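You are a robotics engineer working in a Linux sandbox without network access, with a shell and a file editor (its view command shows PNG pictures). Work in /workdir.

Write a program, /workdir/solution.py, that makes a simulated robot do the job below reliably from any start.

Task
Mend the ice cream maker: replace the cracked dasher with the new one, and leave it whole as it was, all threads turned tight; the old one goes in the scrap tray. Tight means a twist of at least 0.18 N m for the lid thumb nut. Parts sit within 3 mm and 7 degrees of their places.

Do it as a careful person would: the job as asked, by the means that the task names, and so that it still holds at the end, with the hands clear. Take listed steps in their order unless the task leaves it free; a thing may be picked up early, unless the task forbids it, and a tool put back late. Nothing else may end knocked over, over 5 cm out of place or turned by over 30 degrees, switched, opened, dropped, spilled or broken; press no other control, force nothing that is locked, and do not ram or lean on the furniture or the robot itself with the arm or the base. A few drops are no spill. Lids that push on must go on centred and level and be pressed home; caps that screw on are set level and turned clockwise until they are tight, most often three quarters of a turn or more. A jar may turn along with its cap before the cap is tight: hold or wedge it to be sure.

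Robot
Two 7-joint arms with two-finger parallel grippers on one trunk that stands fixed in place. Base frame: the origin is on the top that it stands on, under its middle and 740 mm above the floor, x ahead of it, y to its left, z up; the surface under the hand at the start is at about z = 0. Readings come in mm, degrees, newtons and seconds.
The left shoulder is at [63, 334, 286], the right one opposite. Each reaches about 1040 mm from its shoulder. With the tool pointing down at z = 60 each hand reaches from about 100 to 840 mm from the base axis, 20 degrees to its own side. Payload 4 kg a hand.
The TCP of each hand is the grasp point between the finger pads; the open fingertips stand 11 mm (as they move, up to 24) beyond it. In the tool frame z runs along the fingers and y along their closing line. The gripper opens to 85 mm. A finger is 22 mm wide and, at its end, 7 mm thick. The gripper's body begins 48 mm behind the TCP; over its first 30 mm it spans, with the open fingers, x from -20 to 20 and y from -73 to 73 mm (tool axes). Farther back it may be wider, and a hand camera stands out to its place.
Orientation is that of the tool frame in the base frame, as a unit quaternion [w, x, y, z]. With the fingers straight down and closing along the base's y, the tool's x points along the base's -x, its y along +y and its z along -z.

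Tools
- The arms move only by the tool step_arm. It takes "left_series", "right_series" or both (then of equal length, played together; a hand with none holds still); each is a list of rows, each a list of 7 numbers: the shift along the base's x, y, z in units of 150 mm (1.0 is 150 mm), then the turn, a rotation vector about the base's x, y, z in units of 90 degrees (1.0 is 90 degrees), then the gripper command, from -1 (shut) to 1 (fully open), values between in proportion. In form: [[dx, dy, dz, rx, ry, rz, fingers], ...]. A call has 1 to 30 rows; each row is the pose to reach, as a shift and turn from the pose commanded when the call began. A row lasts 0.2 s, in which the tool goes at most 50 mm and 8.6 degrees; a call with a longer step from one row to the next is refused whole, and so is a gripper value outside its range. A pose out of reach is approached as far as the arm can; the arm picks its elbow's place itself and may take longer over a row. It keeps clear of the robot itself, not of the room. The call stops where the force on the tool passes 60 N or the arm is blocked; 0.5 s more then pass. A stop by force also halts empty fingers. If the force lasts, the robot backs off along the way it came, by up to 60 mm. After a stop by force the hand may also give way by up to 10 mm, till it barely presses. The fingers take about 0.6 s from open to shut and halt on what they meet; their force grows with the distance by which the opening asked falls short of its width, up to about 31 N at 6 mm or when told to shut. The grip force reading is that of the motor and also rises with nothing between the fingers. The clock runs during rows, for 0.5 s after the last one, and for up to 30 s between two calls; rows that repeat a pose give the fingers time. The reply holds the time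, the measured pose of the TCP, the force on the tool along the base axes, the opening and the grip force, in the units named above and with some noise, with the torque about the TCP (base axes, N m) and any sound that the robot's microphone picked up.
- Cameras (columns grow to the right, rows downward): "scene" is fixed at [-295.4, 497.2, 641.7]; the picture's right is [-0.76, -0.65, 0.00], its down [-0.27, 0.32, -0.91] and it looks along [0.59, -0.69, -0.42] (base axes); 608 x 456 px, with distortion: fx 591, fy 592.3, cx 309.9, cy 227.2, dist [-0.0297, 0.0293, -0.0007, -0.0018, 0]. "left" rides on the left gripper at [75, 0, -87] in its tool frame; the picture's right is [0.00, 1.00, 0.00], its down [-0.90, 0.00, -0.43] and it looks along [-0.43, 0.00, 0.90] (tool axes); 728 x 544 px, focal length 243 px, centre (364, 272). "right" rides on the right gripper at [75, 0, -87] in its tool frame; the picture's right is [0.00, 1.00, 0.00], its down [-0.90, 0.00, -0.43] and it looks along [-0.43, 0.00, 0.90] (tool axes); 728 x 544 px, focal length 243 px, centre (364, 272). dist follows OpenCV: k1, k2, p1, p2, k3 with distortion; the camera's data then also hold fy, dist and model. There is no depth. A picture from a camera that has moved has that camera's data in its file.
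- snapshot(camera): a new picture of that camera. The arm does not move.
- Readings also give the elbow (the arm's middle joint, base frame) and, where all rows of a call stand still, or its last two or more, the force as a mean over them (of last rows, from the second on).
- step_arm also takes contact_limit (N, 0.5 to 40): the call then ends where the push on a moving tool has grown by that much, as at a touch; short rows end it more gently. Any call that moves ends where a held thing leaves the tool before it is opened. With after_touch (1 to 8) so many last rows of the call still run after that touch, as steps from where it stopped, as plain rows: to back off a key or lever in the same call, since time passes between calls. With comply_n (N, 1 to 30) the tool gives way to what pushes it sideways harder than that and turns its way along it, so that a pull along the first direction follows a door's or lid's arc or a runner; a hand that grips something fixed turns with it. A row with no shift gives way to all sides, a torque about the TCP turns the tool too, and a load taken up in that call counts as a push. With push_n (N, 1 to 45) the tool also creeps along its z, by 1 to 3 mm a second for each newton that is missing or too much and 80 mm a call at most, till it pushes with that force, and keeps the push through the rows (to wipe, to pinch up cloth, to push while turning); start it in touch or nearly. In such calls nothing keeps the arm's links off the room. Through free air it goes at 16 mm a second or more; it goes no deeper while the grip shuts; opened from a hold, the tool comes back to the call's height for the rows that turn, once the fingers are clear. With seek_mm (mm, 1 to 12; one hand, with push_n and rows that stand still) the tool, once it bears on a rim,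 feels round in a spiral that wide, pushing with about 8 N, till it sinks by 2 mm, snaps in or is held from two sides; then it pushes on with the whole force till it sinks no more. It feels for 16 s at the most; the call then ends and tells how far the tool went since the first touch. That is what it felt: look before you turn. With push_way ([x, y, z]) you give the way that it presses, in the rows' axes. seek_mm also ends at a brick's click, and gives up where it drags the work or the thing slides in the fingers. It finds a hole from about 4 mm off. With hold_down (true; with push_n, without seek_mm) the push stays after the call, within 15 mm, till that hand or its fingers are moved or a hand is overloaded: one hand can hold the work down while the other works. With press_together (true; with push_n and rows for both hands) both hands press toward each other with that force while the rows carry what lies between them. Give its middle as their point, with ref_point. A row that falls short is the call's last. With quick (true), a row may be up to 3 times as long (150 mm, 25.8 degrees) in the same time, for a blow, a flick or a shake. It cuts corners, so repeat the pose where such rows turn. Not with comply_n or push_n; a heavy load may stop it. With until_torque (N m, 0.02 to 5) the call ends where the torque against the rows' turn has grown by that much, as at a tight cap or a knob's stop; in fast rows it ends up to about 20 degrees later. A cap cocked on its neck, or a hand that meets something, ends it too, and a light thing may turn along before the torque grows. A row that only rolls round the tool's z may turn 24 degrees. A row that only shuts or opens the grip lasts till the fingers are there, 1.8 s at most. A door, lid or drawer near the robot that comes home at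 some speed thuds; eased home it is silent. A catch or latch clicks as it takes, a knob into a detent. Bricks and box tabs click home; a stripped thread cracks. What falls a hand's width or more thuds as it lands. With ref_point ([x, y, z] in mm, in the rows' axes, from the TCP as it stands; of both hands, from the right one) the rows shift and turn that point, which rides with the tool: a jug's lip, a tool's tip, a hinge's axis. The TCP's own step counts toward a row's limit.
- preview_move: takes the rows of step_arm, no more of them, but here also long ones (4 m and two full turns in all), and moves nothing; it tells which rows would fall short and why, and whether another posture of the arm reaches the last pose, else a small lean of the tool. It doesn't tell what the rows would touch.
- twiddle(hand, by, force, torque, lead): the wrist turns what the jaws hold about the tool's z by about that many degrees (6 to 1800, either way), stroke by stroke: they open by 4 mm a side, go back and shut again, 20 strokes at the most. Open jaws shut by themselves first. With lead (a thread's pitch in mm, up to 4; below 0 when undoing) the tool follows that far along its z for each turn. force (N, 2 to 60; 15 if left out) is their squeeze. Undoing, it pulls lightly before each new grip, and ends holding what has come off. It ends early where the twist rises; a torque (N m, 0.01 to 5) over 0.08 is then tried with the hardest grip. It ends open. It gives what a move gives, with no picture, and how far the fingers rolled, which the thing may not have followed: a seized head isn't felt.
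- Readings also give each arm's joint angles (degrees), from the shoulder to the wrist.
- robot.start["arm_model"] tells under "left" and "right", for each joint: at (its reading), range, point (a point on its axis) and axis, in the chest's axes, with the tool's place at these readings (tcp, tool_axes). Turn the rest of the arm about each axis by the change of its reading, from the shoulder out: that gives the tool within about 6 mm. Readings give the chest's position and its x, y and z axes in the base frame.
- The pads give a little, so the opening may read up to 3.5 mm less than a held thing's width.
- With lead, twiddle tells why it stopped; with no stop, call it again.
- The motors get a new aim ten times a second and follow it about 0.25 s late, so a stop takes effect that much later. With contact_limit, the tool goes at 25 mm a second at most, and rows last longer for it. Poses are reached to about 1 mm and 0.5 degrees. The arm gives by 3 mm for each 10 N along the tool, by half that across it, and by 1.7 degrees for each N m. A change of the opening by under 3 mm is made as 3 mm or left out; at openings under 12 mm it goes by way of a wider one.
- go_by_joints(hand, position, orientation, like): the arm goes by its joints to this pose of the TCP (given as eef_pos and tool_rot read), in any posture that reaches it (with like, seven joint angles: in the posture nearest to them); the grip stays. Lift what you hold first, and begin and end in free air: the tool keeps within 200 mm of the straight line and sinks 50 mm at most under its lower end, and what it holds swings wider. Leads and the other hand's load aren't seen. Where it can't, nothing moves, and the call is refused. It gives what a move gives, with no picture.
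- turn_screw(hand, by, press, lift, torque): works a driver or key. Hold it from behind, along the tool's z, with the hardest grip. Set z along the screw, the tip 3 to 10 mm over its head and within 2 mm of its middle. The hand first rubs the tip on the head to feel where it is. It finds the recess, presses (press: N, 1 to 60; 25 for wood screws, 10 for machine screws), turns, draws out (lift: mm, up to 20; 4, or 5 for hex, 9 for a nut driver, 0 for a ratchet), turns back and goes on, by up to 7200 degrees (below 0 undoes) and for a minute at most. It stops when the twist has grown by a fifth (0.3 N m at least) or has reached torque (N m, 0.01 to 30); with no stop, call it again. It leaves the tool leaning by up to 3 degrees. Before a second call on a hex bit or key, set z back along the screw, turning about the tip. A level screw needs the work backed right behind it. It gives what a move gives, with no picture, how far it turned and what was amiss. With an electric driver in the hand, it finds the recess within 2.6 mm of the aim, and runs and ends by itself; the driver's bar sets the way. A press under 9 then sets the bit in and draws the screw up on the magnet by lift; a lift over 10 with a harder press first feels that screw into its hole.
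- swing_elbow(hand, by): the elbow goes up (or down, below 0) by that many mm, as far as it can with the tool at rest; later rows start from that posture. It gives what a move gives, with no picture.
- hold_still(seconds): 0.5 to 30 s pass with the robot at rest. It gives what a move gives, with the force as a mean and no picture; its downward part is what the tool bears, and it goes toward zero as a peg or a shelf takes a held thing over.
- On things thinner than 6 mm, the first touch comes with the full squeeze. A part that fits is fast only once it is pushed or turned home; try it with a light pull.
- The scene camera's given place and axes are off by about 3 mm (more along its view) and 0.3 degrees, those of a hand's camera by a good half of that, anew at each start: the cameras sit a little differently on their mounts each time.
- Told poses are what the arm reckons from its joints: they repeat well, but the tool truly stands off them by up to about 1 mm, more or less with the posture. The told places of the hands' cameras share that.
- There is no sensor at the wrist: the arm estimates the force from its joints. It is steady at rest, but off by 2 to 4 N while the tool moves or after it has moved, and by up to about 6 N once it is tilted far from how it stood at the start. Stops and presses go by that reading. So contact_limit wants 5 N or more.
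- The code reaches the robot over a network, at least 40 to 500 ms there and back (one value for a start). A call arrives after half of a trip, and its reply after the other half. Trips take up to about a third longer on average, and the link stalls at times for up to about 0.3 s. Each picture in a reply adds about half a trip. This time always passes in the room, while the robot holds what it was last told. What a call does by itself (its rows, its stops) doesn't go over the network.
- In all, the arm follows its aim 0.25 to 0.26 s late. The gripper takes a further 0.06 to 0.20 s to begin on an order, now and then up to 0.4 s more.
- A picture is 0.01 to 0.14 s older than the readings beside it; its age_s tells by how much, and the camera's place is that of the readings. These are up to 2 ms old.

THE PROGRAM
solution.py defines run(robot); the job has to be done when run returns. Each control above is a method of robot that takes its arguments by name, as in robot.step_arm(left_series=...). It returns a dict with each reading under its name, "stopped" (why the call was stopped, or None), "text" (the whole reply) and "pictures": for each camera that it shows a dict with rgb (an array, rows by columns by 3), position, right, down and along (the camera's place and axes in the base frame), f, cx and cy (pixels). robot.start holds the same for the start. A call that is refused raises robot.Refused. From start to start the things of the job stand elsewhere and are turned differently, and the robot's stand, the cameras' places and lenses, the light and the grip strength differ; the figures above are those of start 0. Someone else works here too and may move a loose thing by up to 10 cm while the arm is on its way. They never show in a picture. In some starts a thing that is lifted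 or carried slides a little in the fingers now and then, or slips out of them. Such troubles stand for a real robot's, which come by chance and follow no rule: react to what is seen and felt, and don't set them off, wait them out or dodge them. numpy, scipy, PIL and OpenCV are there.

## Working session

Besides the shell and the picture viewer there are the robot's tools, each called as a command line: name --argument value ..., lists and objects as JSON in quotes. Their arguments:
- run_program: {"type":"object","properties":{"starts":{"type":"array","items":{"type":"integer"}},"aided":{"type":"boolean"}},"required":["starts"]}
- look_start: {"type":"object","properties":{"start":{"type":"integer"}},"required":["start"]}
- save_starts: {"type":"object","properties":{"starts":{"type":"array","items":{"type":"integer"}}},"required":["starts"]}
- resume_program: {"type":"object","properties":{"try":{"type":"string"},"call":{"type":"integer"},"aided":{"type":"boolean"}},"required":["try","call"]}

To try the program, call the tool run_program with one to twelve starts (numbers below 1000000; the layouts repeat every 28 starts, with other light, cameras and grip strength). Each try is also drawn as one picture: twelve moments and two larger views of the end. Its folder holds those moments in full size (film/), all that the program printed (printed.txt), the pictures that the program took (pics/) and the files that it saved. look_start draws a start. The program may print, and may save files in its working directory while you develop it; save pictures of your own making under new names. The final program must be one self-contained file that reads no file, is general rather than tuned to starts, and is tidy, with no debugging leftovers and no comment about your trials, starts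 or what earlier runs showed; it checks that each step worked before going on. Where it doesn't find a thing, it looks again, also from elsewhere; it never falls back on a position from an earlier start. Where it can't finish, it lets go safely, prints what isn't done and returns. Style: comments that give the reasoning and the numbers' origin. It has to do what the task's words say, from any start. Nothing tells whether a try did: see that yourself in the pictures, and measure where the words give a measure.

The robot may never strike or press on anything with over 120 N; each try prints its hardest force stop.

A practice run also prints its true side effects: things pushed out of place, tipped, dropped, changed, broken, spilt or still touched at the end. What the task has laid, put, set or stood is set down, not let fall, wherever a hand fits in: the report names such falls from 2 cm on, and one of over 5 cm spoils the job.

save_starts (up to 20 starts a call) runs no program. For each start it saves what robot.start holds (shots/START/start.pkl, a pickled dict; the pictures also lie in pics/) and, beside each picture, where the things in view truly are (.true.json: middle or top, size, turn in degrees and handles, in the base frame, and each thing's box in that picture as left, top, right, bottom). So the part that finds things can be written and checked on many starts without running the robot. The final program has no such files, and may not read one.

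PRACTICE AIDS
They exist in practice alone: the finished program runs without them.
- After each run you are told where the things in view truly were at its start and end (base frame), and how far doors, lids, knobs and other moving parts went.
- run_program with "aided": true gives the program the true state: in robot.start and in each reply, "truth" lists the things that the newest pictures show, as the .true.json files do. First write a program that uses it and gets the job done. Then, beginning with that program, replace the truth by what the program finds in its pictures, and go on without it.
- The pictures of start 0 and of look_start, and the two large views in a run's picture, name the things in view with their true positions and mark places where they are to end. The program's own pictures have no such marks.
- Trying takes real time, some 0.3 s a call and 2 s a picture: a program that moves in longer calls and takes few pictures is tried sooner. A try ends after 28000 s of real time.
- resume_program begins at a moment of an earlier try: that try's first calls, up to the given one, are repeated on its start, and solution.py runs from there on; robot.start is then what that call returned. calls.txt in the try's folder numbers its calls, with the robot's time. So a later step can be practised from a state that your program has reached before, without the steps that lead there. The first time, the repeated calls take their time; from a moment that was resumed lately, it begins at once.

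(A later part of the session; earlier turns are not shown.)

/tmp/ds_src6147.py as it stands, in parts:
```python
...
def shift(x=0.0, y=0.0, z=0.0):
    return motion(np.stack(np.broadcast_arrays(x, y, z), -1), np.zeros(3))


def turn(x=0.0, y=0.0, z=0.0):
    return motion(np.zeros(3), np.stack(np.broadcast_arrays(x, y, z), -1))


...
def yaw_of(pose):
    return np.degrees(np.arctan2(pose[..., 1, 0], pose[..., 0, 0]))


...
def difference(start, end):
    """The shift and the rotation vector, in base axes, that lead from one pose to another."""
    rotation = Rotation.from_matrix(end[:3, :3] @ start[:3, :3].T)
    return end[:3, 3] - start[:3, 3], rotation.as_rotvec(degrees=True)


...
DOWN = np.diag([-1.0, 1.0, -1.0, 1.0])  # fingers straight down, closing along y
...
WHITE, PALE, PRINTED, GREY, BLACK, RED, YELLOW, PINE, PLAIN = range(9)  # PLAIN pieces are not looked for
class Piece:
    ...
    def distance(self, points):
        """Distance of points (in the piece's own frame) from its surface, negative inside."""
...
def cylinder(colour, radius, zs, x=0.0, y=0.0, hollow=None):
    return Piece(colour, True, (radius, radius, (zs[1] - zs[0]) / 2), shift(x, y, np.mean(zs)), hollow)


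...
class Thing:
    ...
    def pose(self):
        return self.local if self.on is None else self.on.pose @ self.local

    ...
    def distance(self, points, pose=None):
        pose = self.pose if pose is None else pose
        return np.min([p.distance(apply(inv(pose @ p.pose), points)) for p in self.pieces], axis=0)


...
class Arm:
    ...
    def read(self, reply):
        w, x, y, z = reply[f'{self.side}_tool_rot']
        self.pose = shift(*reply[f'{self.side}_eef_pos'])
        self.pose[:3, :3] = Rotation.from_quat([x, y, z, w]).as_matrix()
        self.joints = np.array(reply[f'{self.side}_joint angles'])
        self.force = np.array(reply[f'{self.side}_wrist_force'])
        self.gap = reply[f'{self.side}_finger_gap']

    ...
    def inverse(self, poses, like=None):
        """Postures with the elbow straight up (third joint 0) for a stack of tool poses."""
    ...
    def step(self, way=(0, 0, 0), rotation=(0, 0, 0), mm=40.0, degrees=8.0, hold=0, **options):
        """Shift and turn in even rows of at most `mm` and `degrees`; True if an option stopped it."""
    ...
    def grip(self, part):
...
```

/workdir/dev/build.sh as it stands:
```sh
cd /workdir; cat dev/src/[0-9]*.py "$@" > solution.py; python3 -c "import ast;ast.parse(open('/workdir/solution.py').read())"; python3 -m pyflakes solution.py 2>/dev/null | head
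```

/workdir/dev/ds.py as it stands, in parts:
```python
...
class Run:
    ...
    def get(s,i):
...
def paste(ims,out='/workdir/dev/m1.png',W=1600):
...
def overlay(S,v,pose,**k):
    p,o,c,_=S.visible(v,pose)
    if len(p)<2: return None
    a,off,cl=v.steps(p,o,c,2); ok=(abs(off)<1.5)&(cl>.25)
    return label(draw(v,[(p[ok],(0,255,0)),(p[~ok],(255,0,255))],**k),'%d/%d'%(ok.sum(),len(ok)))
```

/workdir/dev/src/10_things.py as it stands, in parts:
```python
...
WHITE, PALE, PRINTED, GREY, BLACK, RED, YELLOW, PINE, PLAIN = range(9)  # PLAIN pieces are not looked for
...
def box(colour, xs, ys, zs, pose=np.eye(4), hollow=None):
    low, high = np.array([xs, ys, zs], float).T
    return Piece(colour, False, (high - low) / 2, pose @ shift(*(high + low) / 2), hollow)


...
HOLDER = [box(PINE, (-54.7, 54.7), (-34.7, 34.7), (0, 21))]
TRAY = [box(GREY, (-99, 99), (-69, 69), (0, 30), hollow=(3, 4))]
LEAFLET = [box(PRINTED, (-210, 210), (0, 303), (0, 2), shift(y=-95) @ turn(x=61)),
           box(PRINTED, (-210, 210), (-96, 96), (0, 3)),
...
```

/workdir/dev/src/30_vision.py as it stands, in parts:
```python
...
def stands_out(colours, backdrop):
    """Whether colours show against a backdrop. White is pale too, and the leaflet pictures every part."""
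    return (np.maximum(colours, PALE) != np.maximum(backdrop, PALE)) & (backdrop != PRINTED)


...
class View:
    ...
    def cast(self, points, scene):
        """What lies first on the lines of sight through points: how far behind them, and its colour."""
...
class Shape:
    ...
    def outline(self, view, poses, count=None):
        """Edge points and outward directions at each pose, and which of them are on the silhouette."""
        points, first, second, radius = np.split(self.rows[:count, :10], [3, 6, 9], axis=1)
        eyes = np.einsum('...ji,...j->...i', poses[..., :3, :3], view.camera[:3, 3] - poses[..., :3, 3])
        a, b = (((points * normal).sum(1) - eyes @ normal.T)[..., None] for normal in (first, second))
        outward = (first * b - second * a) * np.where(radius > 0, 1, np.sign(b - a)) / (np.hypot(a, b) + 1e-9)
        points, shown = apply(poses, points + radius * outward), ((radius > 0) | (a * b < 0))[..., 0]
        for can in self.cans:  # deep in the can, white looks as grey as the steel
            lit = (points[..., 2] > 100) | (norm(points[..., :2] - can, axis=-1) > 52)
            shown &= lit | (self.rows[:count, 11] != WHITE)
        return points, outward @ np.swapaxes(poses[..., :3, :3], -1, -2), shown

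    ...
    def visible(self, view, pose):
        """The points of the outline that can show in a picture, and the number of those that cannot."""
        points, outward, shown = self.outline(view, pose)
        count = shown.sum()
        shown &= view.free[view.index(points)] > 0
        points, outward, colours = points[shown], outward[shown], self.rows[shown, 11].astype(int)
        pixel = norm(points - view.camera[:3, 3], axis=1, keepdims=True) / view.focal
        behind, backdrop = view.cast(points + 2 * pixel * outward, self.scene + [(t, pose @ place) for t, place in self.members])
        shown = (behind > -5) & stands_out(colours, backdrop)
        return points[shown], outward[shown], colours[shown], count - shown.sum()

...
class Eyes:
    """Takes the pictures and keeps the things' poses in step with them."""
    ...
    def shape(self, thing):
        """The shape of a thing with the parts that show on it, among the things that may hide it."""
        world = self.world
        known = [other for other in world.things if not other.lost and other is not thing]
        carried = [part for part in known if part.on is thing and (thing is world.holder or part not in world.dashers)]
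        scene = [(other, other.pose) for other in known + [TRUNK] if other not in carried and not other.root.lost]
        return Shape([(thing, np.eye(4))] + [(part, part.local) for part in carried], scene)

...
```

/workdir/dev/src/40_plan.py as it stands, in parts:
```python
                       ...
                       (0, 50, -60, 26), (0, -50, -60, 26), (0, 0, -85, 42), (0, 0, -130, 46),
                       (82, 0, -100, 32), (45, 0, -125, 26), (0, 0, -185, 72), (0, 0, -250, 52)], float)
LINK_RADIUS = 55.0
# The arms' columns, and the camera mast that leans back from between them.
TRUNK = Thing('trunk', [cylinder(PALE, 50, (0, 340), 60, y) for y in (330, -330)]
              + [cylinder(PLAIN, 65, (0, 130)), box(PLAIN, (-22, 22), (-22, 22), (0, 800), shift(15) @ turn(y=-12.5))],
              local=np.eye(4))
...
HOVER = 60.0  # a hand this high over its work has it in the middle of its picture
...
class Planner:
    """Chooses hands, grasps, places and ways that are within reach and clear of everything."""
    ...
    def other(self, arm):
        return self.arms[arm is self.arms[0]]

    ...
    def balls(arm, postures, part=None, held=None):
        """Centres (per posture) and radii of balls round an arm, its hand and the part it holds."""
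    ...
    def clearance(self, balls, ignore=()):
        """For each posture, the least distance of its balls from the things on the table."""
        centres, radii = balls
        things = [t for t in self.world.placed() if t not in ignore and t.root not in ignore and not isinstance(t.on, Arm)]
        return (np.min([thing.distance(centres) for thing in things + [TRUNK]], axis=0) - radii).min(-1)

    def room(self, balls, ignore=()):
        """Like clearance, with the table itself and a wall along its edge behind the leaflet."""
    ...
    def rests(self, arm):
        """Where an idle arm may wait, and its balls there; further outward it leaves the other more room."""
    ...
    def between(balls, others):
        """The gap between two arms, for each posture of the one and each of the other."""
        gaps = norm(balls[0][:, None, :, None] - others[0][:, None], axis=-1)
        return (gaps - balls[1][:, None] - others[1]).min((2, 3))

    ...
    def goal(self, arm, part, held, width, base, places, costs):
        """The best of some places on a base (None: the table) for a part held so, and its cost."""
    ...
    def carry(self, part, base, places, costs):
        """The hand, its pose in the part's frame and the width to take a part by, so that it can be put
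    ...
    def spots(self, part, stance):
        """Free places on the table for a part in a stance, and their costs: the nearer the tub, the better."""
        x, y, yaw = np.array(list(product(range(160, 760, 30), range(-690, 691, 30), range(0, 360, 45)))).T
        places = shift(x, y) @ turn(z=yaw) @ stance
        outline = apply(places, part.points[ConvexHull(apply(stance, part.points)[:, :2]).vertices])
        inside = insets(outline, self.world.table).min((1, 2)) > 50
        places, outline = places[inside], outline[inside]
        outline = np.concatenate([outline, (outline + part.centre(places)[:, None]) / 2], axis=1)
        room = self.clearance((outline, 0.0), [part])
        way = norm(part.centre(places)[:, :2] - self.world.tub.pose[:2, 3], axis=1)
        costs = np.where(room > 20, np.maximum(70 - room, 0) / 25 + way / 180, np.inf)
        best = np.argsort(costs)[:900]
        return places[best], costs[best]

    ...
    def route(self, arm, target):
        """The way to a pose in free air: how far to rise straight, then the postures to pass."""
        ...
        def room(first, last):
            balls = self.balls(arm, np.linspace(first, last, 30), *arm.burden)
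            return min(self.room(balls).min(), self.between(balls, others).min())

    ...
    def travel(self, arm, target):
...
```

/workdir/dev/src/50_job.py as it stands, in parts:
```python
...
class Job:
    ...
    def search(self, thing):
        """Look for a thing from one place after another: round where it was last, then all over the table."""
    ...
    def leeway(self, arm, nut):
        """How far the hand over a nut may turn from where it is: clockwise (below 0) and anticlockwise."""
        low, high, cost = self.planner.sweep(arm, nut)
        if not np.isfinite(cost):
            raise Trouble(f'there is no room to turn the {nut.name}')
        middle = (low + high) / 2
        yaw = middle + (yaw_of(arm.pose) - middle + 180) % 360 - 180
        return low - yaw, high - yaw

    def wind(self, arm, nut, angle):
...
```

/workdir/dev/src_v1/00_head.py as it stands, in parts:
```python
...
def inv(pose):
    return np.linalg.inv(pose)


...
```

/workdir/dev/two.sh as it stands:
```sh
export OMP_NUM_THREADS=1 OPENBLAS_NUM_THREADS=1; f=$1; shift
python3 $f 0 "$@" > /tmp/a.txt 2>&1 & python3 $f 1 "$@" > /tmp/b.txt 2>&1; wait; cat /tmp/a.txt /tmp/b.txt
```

View /workdir/runs/027_start24/film.png

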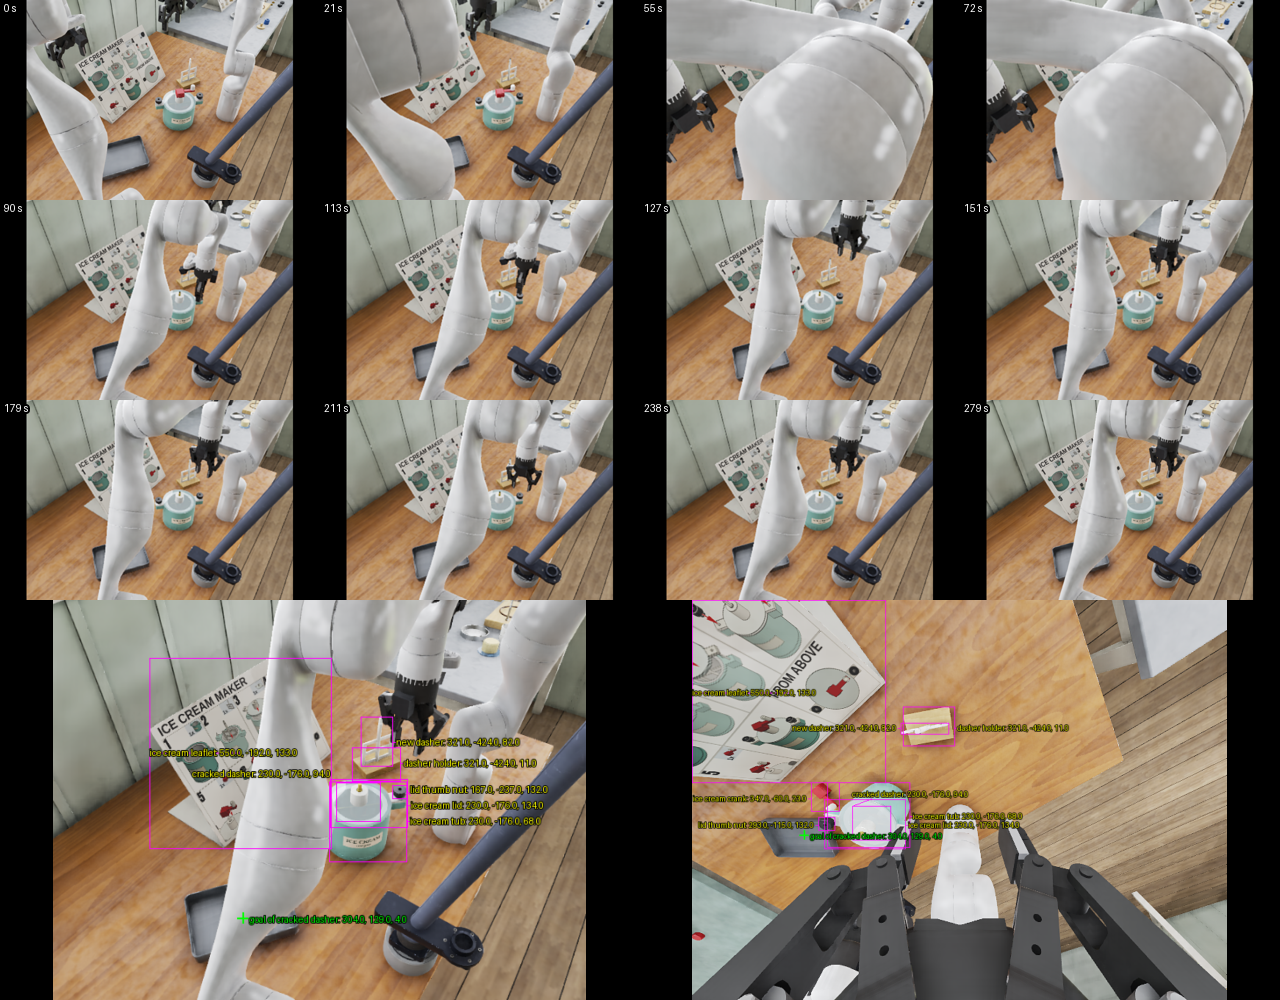

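```bash
cd /workdir/dev; cat > /tmp/t.py <<'P'
exec(open('/workdir/dev/ds.py').read())
ims=[]
for n,i,nm in (('027_start23',14,'old'),('026_start48',20,'old'),('027_start26',15,'tray'),('027_start16',21,'tray'),('027_start25',16,'tray')):
    r=Run(n); w,v,a=r.get(i); E=Eyes(None,w); t=getattr(w,nm)
    ims.append(overlay(E.shape(t),v,t.pose,size=400))
paste(ims,W=1250)
P
python3 /tmp/t.py
```

```text
(no output)
```

View /workdir/dev/m1.png

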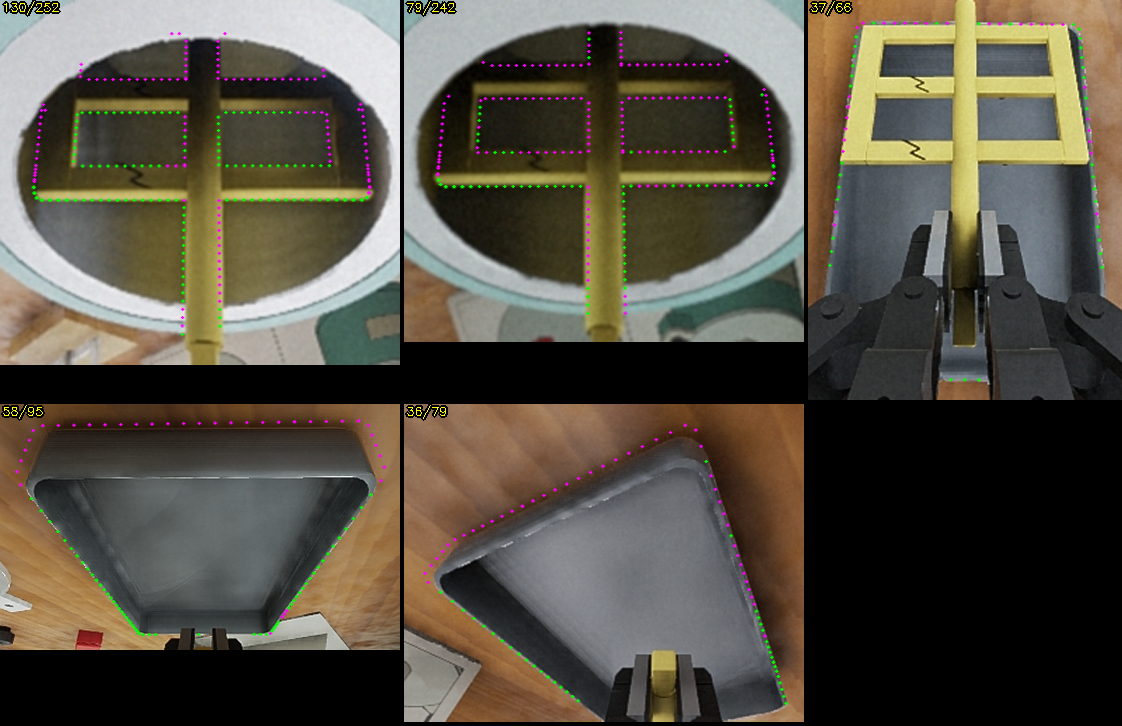

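```bash
cd /workdir/dev; cat tfol.py tfol2.py; python3 - <<'P'
def sub(f,a,b):
    s=open(f).read(); assert s.count(a)==1,(f,a,s.count(a)); open(f,'w').write(s.replace(a,b))
sub('src/10_things.py',"""TRAY = [box(GREY, (-99, 99), (-69, 69), (0, 30), hollow=(3, 4))]
""","""TRAY = [box(GREY, (-94.5, 94.5), (-64.5, 64.5), (0, 30), hollow=(1, 4)),  # it widens toward its rim
        *[box(GREY, (-half, half), (out - 5, out), (27, 30), turn(z=yaw + side))
          for yaw, half, out in ((0, 90, 69), (90, 60, 99)) for side in (0, 180)]]
""")
sub('src/30_vision.py',"""        for can in self.cans:  # deep in the can, white looks as grey as the steel
            lit = (points[..., 2] > 100) | (norm(points[..., :2] - can, axis=-1) > 52)
            shown &= lit | (self.rows[:count, 11] != WHITE)
""","""        for can in self.cans:  # deep in the can, everything is as dark as the steel
            shown &= (points[..., 2] > 100) | (norm(points[..., :2] - can, axis=-1) > 52)
""")
sub('src/30_vision.py',"""        behind, backdrop = view.cast(points + 2 * pixel * outward, self.scene + [(t, pose @ place) for t, place in self.members])
        shown = (behind > -5) & stands_out(colours, backdrop)
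""","""        members = [(thing, pose @ place) for thing, place in self.members]
        outside, backdrop = view.cast(points + 2 * pixel * outward, self.scene + members)
        inside, _ = view.cast(points - 3 * pixel * outward, self.scene)
        shown = (np.minimum(outside, inside) > -5) & stands_out(colours, backdrop)
""")
P
```

```text
exec(open('/workdir/dev/ds.py').read())
k=int(sys.argv[1]); out=[]
for r in runs()[k::2]:
    for i,l in enumerate(r.looks):
        if i<2 or 'recover' in l['where']: continue
        w,v,a=r.get(i); E=Eyes(None,w); part=[p for p in w.parts if p.name in l['step']][0]; off='take off' in l['step'] or 'lay' in l['step']
        if a.load: L=[part]+([w.tray] if part is w.old else [] if off else [w.tub])
        else: L=[part.root]+([part] if part in(w.old,w.new) else [])
        for t in L:
            P=t.pose.copy(); ok=E.follow(t,v); F=a.pose@shift(z=PINCH) if t is a.load else P
            d=difference(np.eye(4),inv(F)@t.pose@inv(P)@F)
            if t is not a.load: d=(turn(z=-yaw_of(a.pose))[:3,:3]@F[:3,:3]@d[0],d[1])
            out.append((('off ' if off else 'on ')+part.name[-10:]+(' held' if a.load else ' appr')+': '+t.name[-6:],r.name,i,E.share[0],E.share[1][1],np.r_[d]))
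pickle.dump(out,open('/tmp/fol%d.pkl'%k,'wb'))
import pickle,numpy as np
np.set_printoptions(suppress=True,precision=1,linewidth=220,floatmode='fixed')
O=sum([pickle.load(open('/tmp/fol%d.pkl'%k,'rb')) for k in(0,1)],[])
for key in dict.fromkeys(o[0] for o in O):
    X=[o for o in O if o[0]==key]; D=np.array([o[5] for o in X]); m=np.median(D,0)
    print('%-28s n%2d share %.2f seen %3d'%(key,len(X),np.median([o[3] for o in X]),np.median([o[4] for o in X])),'med',m,'sd',1.48*np.median(abs(D-m),0))
    for o in X:
        if o[3]<.6 or abs(o[5]-m)[:3].max()>1.8 or abs(o[5]-m)[3:5].max()>3: print('       ',o[1],o[2],'%.2f'%o[3],o[4],o[5])
```

```bash
cd /workdir/dev; sed -i "s/for r in runs()\[k::2\]/for r in [r for p in sys.argv[2:] for r in runs(p)][k::2]/; s/if i<2 or 'recover' in l\['where'\]: continue/if i<2 or 'recover' in l['where'] or 'search' in l['where'] or os.environ.get('ONLY','') not in l['step']: continue/" tfol.py; time ONLY=cracked bash two.sh tfol.py '01[5-9]*' '02[167]*'; python3 tfol2.py
```

```text
off ked dasher appr: tub     n40 share 0.86 seen  90 med [-0.7  0.2 -0.0  0.0  0.0 -0.0] sd [0.7 0.5 0.0 0.0 0.0 0.3]
off ked dasher appr: dasher  n52 share 0.90 seen 121 med [ 0.0  0.0  0.0 -0.2  0.0 -0.0] sd [0.0 0.0 0.0 0.3 0.1 0.1]
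        021_start5 16 0.66 371.0 [15.9  0.0  0.1  0.0 -0.1 -0.0]
        027_start16 22 0.76 412.0 [-6.3 -1.3  0.2 -0.0  0.6  0.0]
        027_start21 16 0.67 376.0 [16.2  0.0  0.1  0.0 -0.0 -0.0]
        027_start25 17 0.54 368.0 [-0.0  0.0  0.0 -0.0 -0.0 -0.0]
        027_start27 16 0.72 343.0 [15.5 -0.6 -0.2 -0.0  0.2  0.0]
off ked dasher held: dasher  n38 share 0.94 seen 401 med [ 0.2 -0.0 -0.0  0.0 -0.1  0.2] sd [0.4 0.0 0.3 0.1 0.3 0.2]
        015_start28 12 0.94 399.0 [-0.4 -0.0  0.1  0.2  3.0 -0.2]
        015_start28 13 0.94 399.0 [-0.4 -0.0  0.1  0.2  3.0 -0.2]
        015_start28 15 0.93 401.0 [-0.7 -0.0  0.7  1.4  3.0  1.4]
        015_start28 16 0.94 401.0 [-0.7 -0.0  0.7  1.6  3.0  1.5]
        021_start13 15 0.91 398.0 [ 1.2  0.2 -0.6 -3.7 -0.2 -3.5]
        027_start19 16 0.94 391.0 [ 1.5  0.2 -2.3 -1.8 -1.6 -1.6]
off ked dasher held: p tray  n38 share 0.81 seen 145 med [-0.1 -0.3  0.5  0.0  0.0 -0.1] sd [0.8 0.5 0.7 0.0 0.0 0.5]
        017_start10 11 0.87 220.0 [ 3.8  0.3  0.6  0.0  0.0 -0.5]
        019_start15 11 0.85 153.0 [1.5 3.2 0.0 0.0 0.0 0.1]
        027_start19 16 0.79 113.0 [-2.2  0.9  0.0  0.0  0.0  0.5]
off ked dasher appr: p tray  n12 share 0.85 seen 208 med [-0.4 -0.2  0.7  0.0  0.0 -0.1] sd [0.8 0.6 0.9 0.0 0.0 0.3]
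real	1m16.863s
user	2m16.142s
sys	0m1.624s
```

```bash
cd /workdir; cat > dev/prev.py <<'P'

import re
def run(robot):
    np.set_printoptions(suppress=True, precision=0, linewidth=250)
    job = Job(robot); pl = job.planner; L, R = job.arms; f = open('log.txt', 'w')
    for arm in job.arms:
        if arm.pose[2, 3] < 360: arm.step((0, 0, 370 - arm.pose[2, 3]))
    pl.travel(R, pl.rests(R)[0][2]); pl.travel(L, shift(300, 0, 330) @ turn(z=120) @ DOWN)
    first = True
    for name, c, dirs in (('column', (63, -334), (45, 80)), ('mast', (0, 0), (0, -35, 40))):
        for d, z, yaw in product(dirs, (40, 150, 250), (0, 45, 90, 135, 180)):
            u = np.array([np.cos(np.radians(d)), np.sin(np.radians(d))])
            poses = np.array([shift(*(c + u * r), z) @ turn(z=d + yaw) @ DOWN for r in np.linspace(265, 62, 30)])
            rows = [[*map(float, np.r_[a / 150, b / 90]), 0.2] for a, b in (difference(L.aim, p) for p in poses)]
            t = robot.preview_move(left_series=rows)['text']
            if first: print(t[:600], file=f); first = False
            m = re.search(r'row (\d+): ([^;]*)', t)
            if m:
                p = poses[int(m[1]) - 1]; b = pl.balls(L, L.inverse(p[None])); dist = (TRUNK.distance(b[0]) - b[1])[0]
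                print(name, d, z, yaw, 'row', m[1], 'r', 265 - 7 * (int(m[1]) - 1), 'model %.0f ball %d' % (dist.min(), dist.argmin()), 'arms %.0f' % pl.between(b, pl.balls(R, R.joints[None])).min(), m[2][:60], file=f)
            else: print(name, d, z, yaw, 'free', file=f)
P
bash dev/build.sh dev/prev.py
```

```text
(no output)
```

run_program --starts '[19]' --aided true

```text
start 19: the program ran to its end; ended at 21 s after 78 calls; force stops 0; side effects: none; picture: runs/028_start19/film.png
truly, at the start (base frame, mm): ice cream tub middle [317.0, -168.0, 68.0], turned -61.0 degrees; new dasher middle [285.0, -412.0, 82.0], turned -65.0 degrees; ice cream lid middle [317.0, -168.0, 134.0], turned -61.0 degrees; ice cream crank middle [328.0, -187.0, 176.0], turned -61.0 degrees; lid thumb nut middle [274.0, -91.0, 132.0], turned -61.0 degrees; lid thumb nut middle [360.0, -244.0, 132.0], turned -61.0 degrees; cracked dasher middle [317.0, -168.0, 94.0], turned -61.0 degrees; scrap top [313.0, 196.0, 4.0], turned -112.0 degrees; scrap tray middle [313.0, 196.0, 15.0], turned -112.0 degrees; dasher holder middle [285.0, -412.0, 11.0], turned -65.0 degrees; ice cream leaflet middle [646.0, -158.0, 133.0], turned -84.0 degrees
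truly, at the end (base frame, mm): ice cream tub middle [317.0, -168.0, 68.0], turned -61.0 degrees; new dasher middle [285.0, -412.0, 82.0], turned -65.0 degrees; ice cream lid middle [317.0, -168.0, 134.0], turned -61.0 degrees; ice cream crank middle [328.0, -187.0, 176.0], turned -61.0 degrees; lid thumb nut middle [274.0, -91.0, 132.0], turned -61.0 degrees; lid thumb nut middle [360.0, -244.0, 132.0], turned -61.0 degrees; cracked dasher middle [317.0, -168.0, 94.0], turned -61.0 degrees; scrap top [313.0, 196.0, 4.0], turned -112.0 degrees; scrap tray middle [313.0, 196.0, 15.0], turned -112.0 degrees; dasher holder middle [285.0, -412.0, 11.0], turned -65.0 degrees; ice cream leaflet middle [646.0, -158.0, 133.0], turned -84.0 degrees
```

```bash
cd /workdir; cat runs/028_start19/log.txt
```

```text
left hand would fall short: row 18, 19, 20, 21, 22, 23, 24, 25, 26, 27, 28, 29, 30 (row 18: the arm would meet the robot's body; short by 7.0 mm and 0.0 degrees; no clear posture reaches the last pose from here)
column 45 40 0 row 18 r 146 model -20 ball 8 arms 103 the arm would meet the robot's body
column 45 40 45 row 21 r 125 model 1 ball 10 arms 87 the arm would meet the robot's body
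column 45 40 90 row 21 r 125 model -3 ball 4 arms 87 the arm would meet the robot's body
column 45 40 135 row 24 r 104 model -20 ball 10 arms 73 the arm would meet the other arm
column 45 40 180 row 24 r 104 model -20 ball 10 arms 73 the arm would meet the other arm
column 45 150 0 row 17 r 153 model -13 ball 8 arms 66 the arm would meet the other arm
column 45 150 45 row 19 r 139 model 15 ball 10 arms 53 the arm would meet the other arm
column 45 150 90 row 21 r 125 model -3 ball 4 arms 40 the arm would meet the robot's body
column 45 150 135 row 24 r 104 model -20 ball 10 arms 21 the arm would meet the other arm
column 45 150 180 row 23 r 111 model -13 ball 10 arms 27 the arm would meet the other arm
column 45 250 0 row 20 r 132 model -22 ball 8 arms 36 the arm would meet the other arm
column 45 250 45 row 23 r 111 model 0 ball 8 arms 18 the arm would meet the other arm
column 45 250 90 row 19 r 139 model 11 ball 4 arms 42 the arm would meet the other arm
column 45 250 135 row 25 r 97 model -4 ball 4 arms 6 the arm would meet the other arm
column 45 250 180 row 24 r 104 model 10 ball 6 arms 12 the arm would meet the other arm
column 80 40 0 row 18 r 146 model -22 ball 8 arms 87 the arm would meet the robot's body
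column 80 40 45 row 21 r 125 model -1 ball 10 arms 74 the arm would meet the robot's body
column 80 40 90 row 21 r 125 model -5 ball 4 arms 74 the arm would meet the robot's body
column 80 40 135 row 24 r 104 model -22 ball 10 arms 60 the arm would meet the other arm
column 80 40 180 row 24 r 104 model -22 ball 10 arms 60 the arm would meet the other arm
column 80 150 0 row 17 r 153 model -15 ball 8 arms 37 the arm would meet the other arm
column 80 150 45 row 19 r 139 model 13 ball 10 arms 24 the arm would meet the other arm
column 80 150 90 row 21 r 125 model -5 ball 4 arms 12 the arm would meet the robot's body
column 80 150 135 row 24 r 104 model -22 ball 10 arms -6 the arm would meet the other arm
column 80 150 180 row 22 r 118 model -8 ball 10 arms 6 the arm would meet the other arm
column 80 250 0 row 19 r 139 model -22 ball 8 arms 15 the arm would meet the other arm
column 80 250 45 row 24 r 104 model -6 ball 8 arms -13 the arm would meet the other arm
column 80 250 90 row 19 r 139 model 9 ball 4 arms 15 the arm would meet the other arm
column 80 250 135 row 23 r 111 model 5 ball 4 arms -8 the arm would meet the other arm
column 80 250 180 row 24 r 104 model 8 ball 6 arms -13 the arm would meet the other arm
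mast 0 40 0 row 25 r 97 model -25 ball 8 arms 239 the arm would meet the robot's body
mast 0 40 45 row 27 r 83 model -33 ball 4 arms 236 the arm would meet the robot's body
mast 0 40 90 row 24 r 104 model -38 ball 4 arms 240 the arm would meet the robot's body
mast 0 40 135 row 27 r 83 model -33 ball 4 arms 236 the arm would meet the robot's body
mast 0 40 180 row 30 r 62 model -46 ball 6 arms 232 the arm would meet the robot's body
mast 0 150 0 row 29 r 69 model -29 ball 8 arms 204 the arm would meet the robot's body
mast 0 150 45 free
mast 0 150 90 row 30 r 62 model -7 ball 4 arms 203 the arm would meet the robot's body
mast 0 150 135 free
mast 0 150 180 free
mast 0 250 0 free
mast 0 250 45 free
mast 0 250 90 free
mast 0 250 135 free
mast 0 250 180 free
mast -35 40 0 row 25 r 97 model -28 ball 8 arms 186 the arm would meet the robot's body
mast -35 40 45 row 27 r 83 model -33 ball 4 arms 191 the arm would meet the robot's body
mast -35 40 90 row 24 r 104 model -38 ball 4 arms 184 the arm would meet the robot's body
mast -35 40 135 row 27 r 83 model -32 ball 4 arms 191 the arm would meet the robot's body
mast -35 40 180 row 30 r 62 model -46 ball 6 arms 199 the arm would meet the robot's body
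mast -35 150 0 row 28 r 76 model -21 ball 8 arms 160 the arm would meet the robot's body
mast -35 150 45 free
mast -35 150 90 row 29 r 69 model -4 ball 0 arms 163 the arm would meet the robot's body
mast -35 150 135 free
mast -35 150 180 free
mast -35 250 0 free
mast -35 250 45 free
mast -35 250 90 free
mast -35 250 135 free
mast -35 250 180 free
mast 40 40 0 row 1 r 265 model 85 ball 8 arms 410 joint 4 at its end (1 is at the shoulder)
mast 40 40 45 row 1 r 265 model 86 ball 12 arms 410 joint 4 at its end (1 is at the shoulder)
mast 40 40 90 row 1 r 265 model 86 ball 12 arms 410 joint 4 at its end (1 is at the shoulder)
mast 40 40 135 row 1 r 265 model 86 ball 12 arms 410 joint 4 at its end (1 is at the shoulder)
mast 40 40 180 row 1 r 265 model 86 ball 12 arms 410 joint 4, 7 at its end (1 is at the shoulder)
mast 40 150 0 row 28 r 76 model -20 ball 8 arms 251 the arm would meet the robot's body
mast 40 150 45 free
mast 40 150 90 row 29 r 69 model -5 ball 0 arms 246 the arm would meet the robot's body
mast 40 150 135 free
mast 40 150 180 free
mast 40 250 0 free
mast 40 250 45 free
mast 40 250 90 free
mast 40 250 135 free
mast 40 250 180 free
```

```bash
cd /workdir/dev; cat > sub.py <<'P'
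def sub(f,a,b):
    f='/workdir/dev/src/'+f; s=open(f).read(); assert s.count(a)==1,(f,a,s.count(a)); open(f,'w').write(s.replace(a,b))
P
python3 - <<'P'
from sub import sub
sub('40_plan.py',"(82, 0, -100, 32), (45, 0, -125, 26), (0, 0, -185, 72), (0, 0, -250, 52)], float)","(80, 20, -100, 29), (80, -20, -100, 29), (45, 0, -125, 26),\n                       (0, 0, -185, 72), (0, 0, -250, 52)], float)")
sub('40_plan.py',"cylinder(PALE, 50, (0, 340), 60, y)","cylinder(PALE, 58, (0, 340), 60, y)")
sub('50_job.py',"""        middle = (low + high) / 2
        yaw = middle + (yaw_of(arm.pose) - middle + 180) % 360 - 180
        return low - yaw, high - yaw
""","""        middle = ((low + high) / 2 - yaw_of(arm.pose) + 180) % 360 - 180
        half = max((high - low) / 2 - 30 * self.planner.doubt, 50)  # after trouble, keep off the ends
        return middle - half, middle + half
""")
P
cat > /tmp/t.py <<'P'
exec(open('/workdir/dev/ds.py').read())
r=Run('027_start23'); w,v,a=r.get(11); arms=list(r.arms.values()); pl=Planner(w,arms); pl.last=a
print([ (x.side,x.pose[:3,3],x.joints) for x in arms],[(t.name,t.pose[:3,3]) for t in w.things])
lid=w.lid; spots=pl.spots(lid,lid.stances[0]); arm,grip,width=pl.carry(lid,None,*spots)
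print(arm.side,(lid.pose@grip)[:3,3],yaw_of(lid.pose@grip@DOWN))
arm.pose=shift(z=100)@lid.pose@grip; arm.joints=arm.inverse(arm.pose[None])[0]; lid.on,lid.local,arm.load=arm,inv(grip),lid
place,c=pl.goal(arm,lid,lid.local,36,None,*spots); T=shift(z=HOVER)@place@grip; print(place[:3,3],c,arm.joints,arm.inverse(T[None]))
o=pl.other(arm)
for rest in pl.rests(o)[0]:
    o.pose=rest;o.joints=o.inverse(rest[None])[0]
    try: print(pl.route(arm,T))
    except Trouble as t: print(t)
    b=pl.balls(arm,arm.inverse(T[None]),*arm.burden); print(pl.room(b),pl.between(b,pl.balls(o,o.joints[None])))
P
python3 /tmp/t.py; cat fakeall.sh
```

```text
[('left', array([212.8, -59.5, 210.8]), array([ 67.5,  20.5,  -1.1, 100.1,   0.3,  59.3, -48.6])), ('right', array([ 240.6, -456.6,  399.9]), array([-33.1, -12.9,   1.5, 100.5,   0.4,  92.4,  -0.4]))] [('leaflet', array([ 511.37, -179.04,    0.  ])), ('tub', array([212., -60.,   0.])), ('dasher holder', array([ 313., -368.,    0.])), ('scrap tray', array([445., 254.,   0.])), ('crank', array([220.35, 120.3 ,   0.01])), ('first thumb nut', array([ 159.86, -210.37,    0.  ])), ('second thumb nut', array([ 339.91, -149.71,    0.  ])), ('lid', array([212., -60., 115.])), ('cracked dasher', array([212., -60.,  18.])), ('new dasher', array([ 313., -368.,    6.]))]
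left [212. -60. 151.] 100.00000000000003
[340. 480.   0.] 3.388046191180657 [68.71 18.07  0.   95.48  0.   66.45 11.29] [[-28.2   22.05   0.   127.41   0.    30.55 -31.8 ]]
(40, [array([68.71, 16.2 ,  0.  , 90.36, -0.  , 73.44, 11.29]), array([-28.2 ,  22.05,   0.  , 127.41,   0.  ,  30.55, -31.8 ])])
[55.47] [[581.69]]
(40, [array([68.71, 16.2 ,  0.  , 90.36, -0.  , 73.44, 11.29]), array([-28.2 ,  22.05,   0.  , 127.41,   0.  ,  30.55, -31.8 ])])
[55.47] [[601.44]]
(40, [array([68.71, 16.2 ,  0.  , 90.36, -0.  , 73.44, 11.29]), array([-28.2 ,  22.05,   0.  , 127.41,   0.  ,  30.55, -31.8 ])])
[55.47] [[576.01]]
(40, [array([68.71, 16.2 ,  0.  , 90.36, -0.  , 73.44, 11.29]), array([-28.2 ,  22.05,   0.  , 127.41,   0.  ,  30.55, -31.8 ])])
[55.47] [[588.87]]
(40, [array([68.71, 16.2 ,  0.  , 90.36, -0.  , 73.44, 11.29]), array([-28.2 ,  22.05,   0.  , 127.41,   0.  ,  30.55, -31.8 ])])
[55.47] [[609.21]]
export OMP_NUM_THREADS=1; cd /workdir; (python3 dev/fake.py $1 $(seq 0 13) > /tmp/a.txt 2>&1 &  sleep 1; python3 dev/fake.py $1 $(seq 14 27) > /tmp/b.txt 2>&1; wait); cat /tmp/a.txt /tmp/b.txt | grep -v '^Not done' | cut -c1-220
```

```bash
cd /workdir/dev; cat > /tmp/t.py <<'P'
exec(open('/workdir/dev/ds.py').read())
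r=Run('027_start23'); w,v,a=r.get(11); arms=list(r.arms.values()); pl=Planner(w,arms); pl.last=a
for t in w.bases: t.local=r.looks[11]['state'][t.name][1]
print(w.table)
lid=w.lid; spots=pl.spots(lid,lid.stances[0]); arm=a
arm.pose=shift(212,-59.2,250.8)@turn(z=160)@DOWN; grip=inv(lid.pose)@shift(z=-100)@arm.pose; arm.joints=np.array([67,18,-2,96,0,66,-49.]); lid.on,lid.local,arm.load=arm,inv(grip),lid
for k in range(8):
    pl.doubt=.3*(k>0)
    place,c=pl.goal(arm,lid,lid.local,36,None,*spots); T=shift(z=HOVER)@place@grip; print(place[:3,3],yaw_of(place),c,arm.inverse(T[None]))
    o=pl.other(arm)
    try: print(pl.route(arm,T))
    except Trouble as t: print(t)
    b=pl.balls(arm,arm.inverse(T[None]),*arm.burden); print(pl.room(b),pl.clearance(b),pl.between(b,pl.balls(o,o.joints[None])))
P
python3 /tmp/t.py; grep -n -B3 -A3 "take off the lid" ../runs/027_start23/log.txt | cut -c1-200 | head -30; cat ../runs/027_start23/printed.txt | head -4
```

```text
[[ -63.78  -29.23]
 [  13.46 -360.51]
 [ 140.   -450.  ]
 [ 630.   -730.  ]
 [ 760.   -730.  ]
 [ 760.    430.  ]
 [ 750.    520.  ]
 [ 700.    610.  ]
 [ 480.    620.  ]
 [   0.    620.  ]
 [ -63.78   29.23]]
[340.  60.   0.] -90.00000000000001 3.3718535043266895 [[ 44.01  28.35   0.   114.71   0.    36.94 -73.99]]
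the left arm has no free way
[29.28] [29.28] [[383.9]]
[340.  60.   0.] -90.00000000000001 3.543312453545618 [[ 44.01  28.35   0.   114.71   0.    36.94 -73.99]]
the left arm has no free way
[29.28] [29.28] [[383.9]]
[340.  60.   0.] -90.00000000000001 3.599172157919177 [[ 44.01  28.35   0.   114.71   0.    36.94 -73.99]]
the left arm has no free way
[29.28] [29.28] [[383.9]]
[340.  60.   0.] -90.00000000000001 3.4751464979679274 [[ 44.01  28.35   0.   114.71   0.    36.94 -73.99]]
the left arm has no free way
[29.28] [29.28] [[383.9]]
[340.  60.   0.] -90.00000000000001 3.4860846568199566 [[ 44.01  28.35   0.   114.71   0.    36.94 -73.99]]
the left arm has no free way
[29.28] [29.28] [[383.9]]
[340. 480.   0.] -135.0 3.4499191420056814 [[-28.26  22.07   0.   127.46   0.    30.47  43.27]]
(40, [array([ 68.67,  16.11,   0.  ,  90.52,  -0.  ,  73.37, -48.67]), array([-28.26,  22.07,   0.  , 127.46,   0.  ,  30.47,  43.27])])
[55.47] [67.06] [[578.04]]
[340.  60.   0.] -90.00000000000001 3.4267365017294056 [[ 44.01  28.35   0.   114.71   0.    36.94 -73.99]]
the left arm has no free way
[29.28] [29.28] [[383.9]]
[340.  60.   0.] -90.00000000000001 3.5229565980868633 [[ 44.01  28.35   0.   114.71   0.    36.94 -73.99]]
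the left arm has no free way
[29.28] [29.28] [[383.9]]
123-100 247.2 l release<set_down<lay_aside [ 339.7 -150.    89. ] [  0.    0.  120.3] f [ 0.  -0.4  1.5] tz 0.19 gap 52.4 q [60 45  1 80 -1 54  1]
124-101 LOOK look010.png left look<inspect<set_down
125-      follow second thumb nut True 0.86 moved [-0.1  0.3  0. ] [ 0.  0. -0.] true-est [ 0.1 -0.3  1. ] yaw 177/-90.0 tilt 0/0.0
126:==== take off the lid call 101
127-102 251.4 l swing<travel<go [210.8 -59.9 251.6] [  0.3   0.1 160. ] f [ 0.7 -0.1  1.5] tz 0.32 gap 52.4 q [ 68  18  -1  96   0  66 -49]
128-103 252.6 l swing<travel<go [212.8 -59.6 210.7] [  0.2   0.  160. ] f [ 0.7 -0.3  2.8] tz 0.28 gap 52.4 q [ 68  20  -1 100   0  59 -49]
129-104 254.0 l jaws<approach<pick [212.8 -59.5 210.8] [  0.2   0.  160. ] f [ 0.6 -0.2  2.7] tz 0.29 gap 85.3 q [ 68  20  -1 100   0  59 -49]
Trying to take off the lid: the left arm has no free way.
Trying to take off the lid: the left arm has no free way.
Trying to take off the lid: the left arm has no free way.
Trying to lay the cracked dasher in the scrap tray: the cracked dasher is not where it was.
```

```bash
cd /workdir/dev; python3 - <<'P'
from sub import sub
sub('40_plan.py',"""        room = self.clearance((outline, 0.0), [part])
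""","""        room = np.min([self.clearance((outline + (0, 0, z), 0.0), [part]) for z in (0, 100)], axis=0)  # ears overhang
""")
P
time bash fakeall.sh
```

```text
0 sim 523 cpu 11 R0 R0 R0 R0 R40 R10 R0 R0 R0 R0 []
1 sim 528 cpu 12 L0 R0 R0 R0 L40 R0 R0 R0 R0 L0 []
2 sim 535 cpu 12 R0 L0 R0 L0 R50 R10 L0 L0 R0 R0 []
3 sim 535 cpu 11 R0 R0 L0 R0 R50 R10 R0 R0 L0 R0 []
4 sim 545 cpu 13 L0 L0 L0 R0 R50 R0 R0 L10 L0 L0 []
5 sim 522 cpu 12 R0 R0 R0 R0 R50 R0 R0 R0 R0 R0 []
6 sim 564 cpu 11 R0 L0 R0 R0 R50 R10 R0 L0 R0 R0 []
7 sim 523 cpu 10 L0 L0 L0 L0 R40 L0 L0 L0 L0 L0 []
8 sim 534 cpu 12 R0 R0 L0 R0 L40 R0 R0 R0 L0 R0 []
9 sim 537 cpu 10 R0 R0 L0 L0 L40 R10 L0 R0 L0 R0 []
10 sim 514 cpu 10 R0 R0 R0 R10 L40 R0 R10 R0 R0 R0 []
11 sim 218 cpu 9 R0 R0 R0 R0 - - - 
    FAIL lay the cracked dasher in the scrap tray: neither hand can lay the cracked dasher aside [(array([ 631., -186.]), -92), (array([ 369., -401.]), -73), (array([ 106., -487.]), -106), (array([ 337., -142.]), 98)] []
12 sim 556 cpu 12 R0 L0 R0 R0 L50 R0 R0 L10 R0 R0 []
13 sim 533 cpu 9 R0 L0 R0 R0 R50 R10 R0 L0 R0 R0 []
14 sim 526 cpu 11 R0 R0 R0 R0 R40 R0 R0 R0 R0 R0 []
15 sim 572 cpu 12 R0 L0 L0 R0 R60 R0 R0 L0 L0 R0 []
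16 sim 528 cpu 11 R0 R0 R0 R0 L40 R10 R0 R0 R0 R0 []
17 sim 522 cpu 11 R0 R0 R0 R0 R60 R0 R0 R0 R0 R0 []
18 sim 563 cpu 12 R0 L0 R0 R0 R50 R0 R0 L0 R0 R0 []
19 sim 521 cpu 10 R0 R0 R0 R0 R40 R0 R0 R0 R0 R0 []
20 sim 520 cpu 10 L0 L0 L0 L0 L50 L0 L0 L0 L0 L0 []
21 sim 520 cpu 10 L0 L0 L0 L0 L50 L0 L0 L0 L0 L0 []
22 sim 598 cpu 14 R0 L0 R0 R0 R50 R10 R0 L0 R0 R0 []
23 sim 534 cpu 10 R0 L0 L0 L0 R50 R0 L0 L0 L0 R0 []
24 sim 566 cpu 12 R0 L0 L0 L0 R50 R0 L0 L10 L0 R0 []
25 sim 560 cpu 15 R0 R0 L0 L0 L60 R10 L0 R0 L0 R0 []
26 sim 530 cpu 10 R0 R0 R0 R0 R40 R20 R0 R0 R0 R0 []
27 sim 514 cpu 8 R0 R0 R0 R0 R40 R0 R0 R0 R0 R0 []
real	2m52.042s
user	5m29.165s
sys	0m2.438s
```

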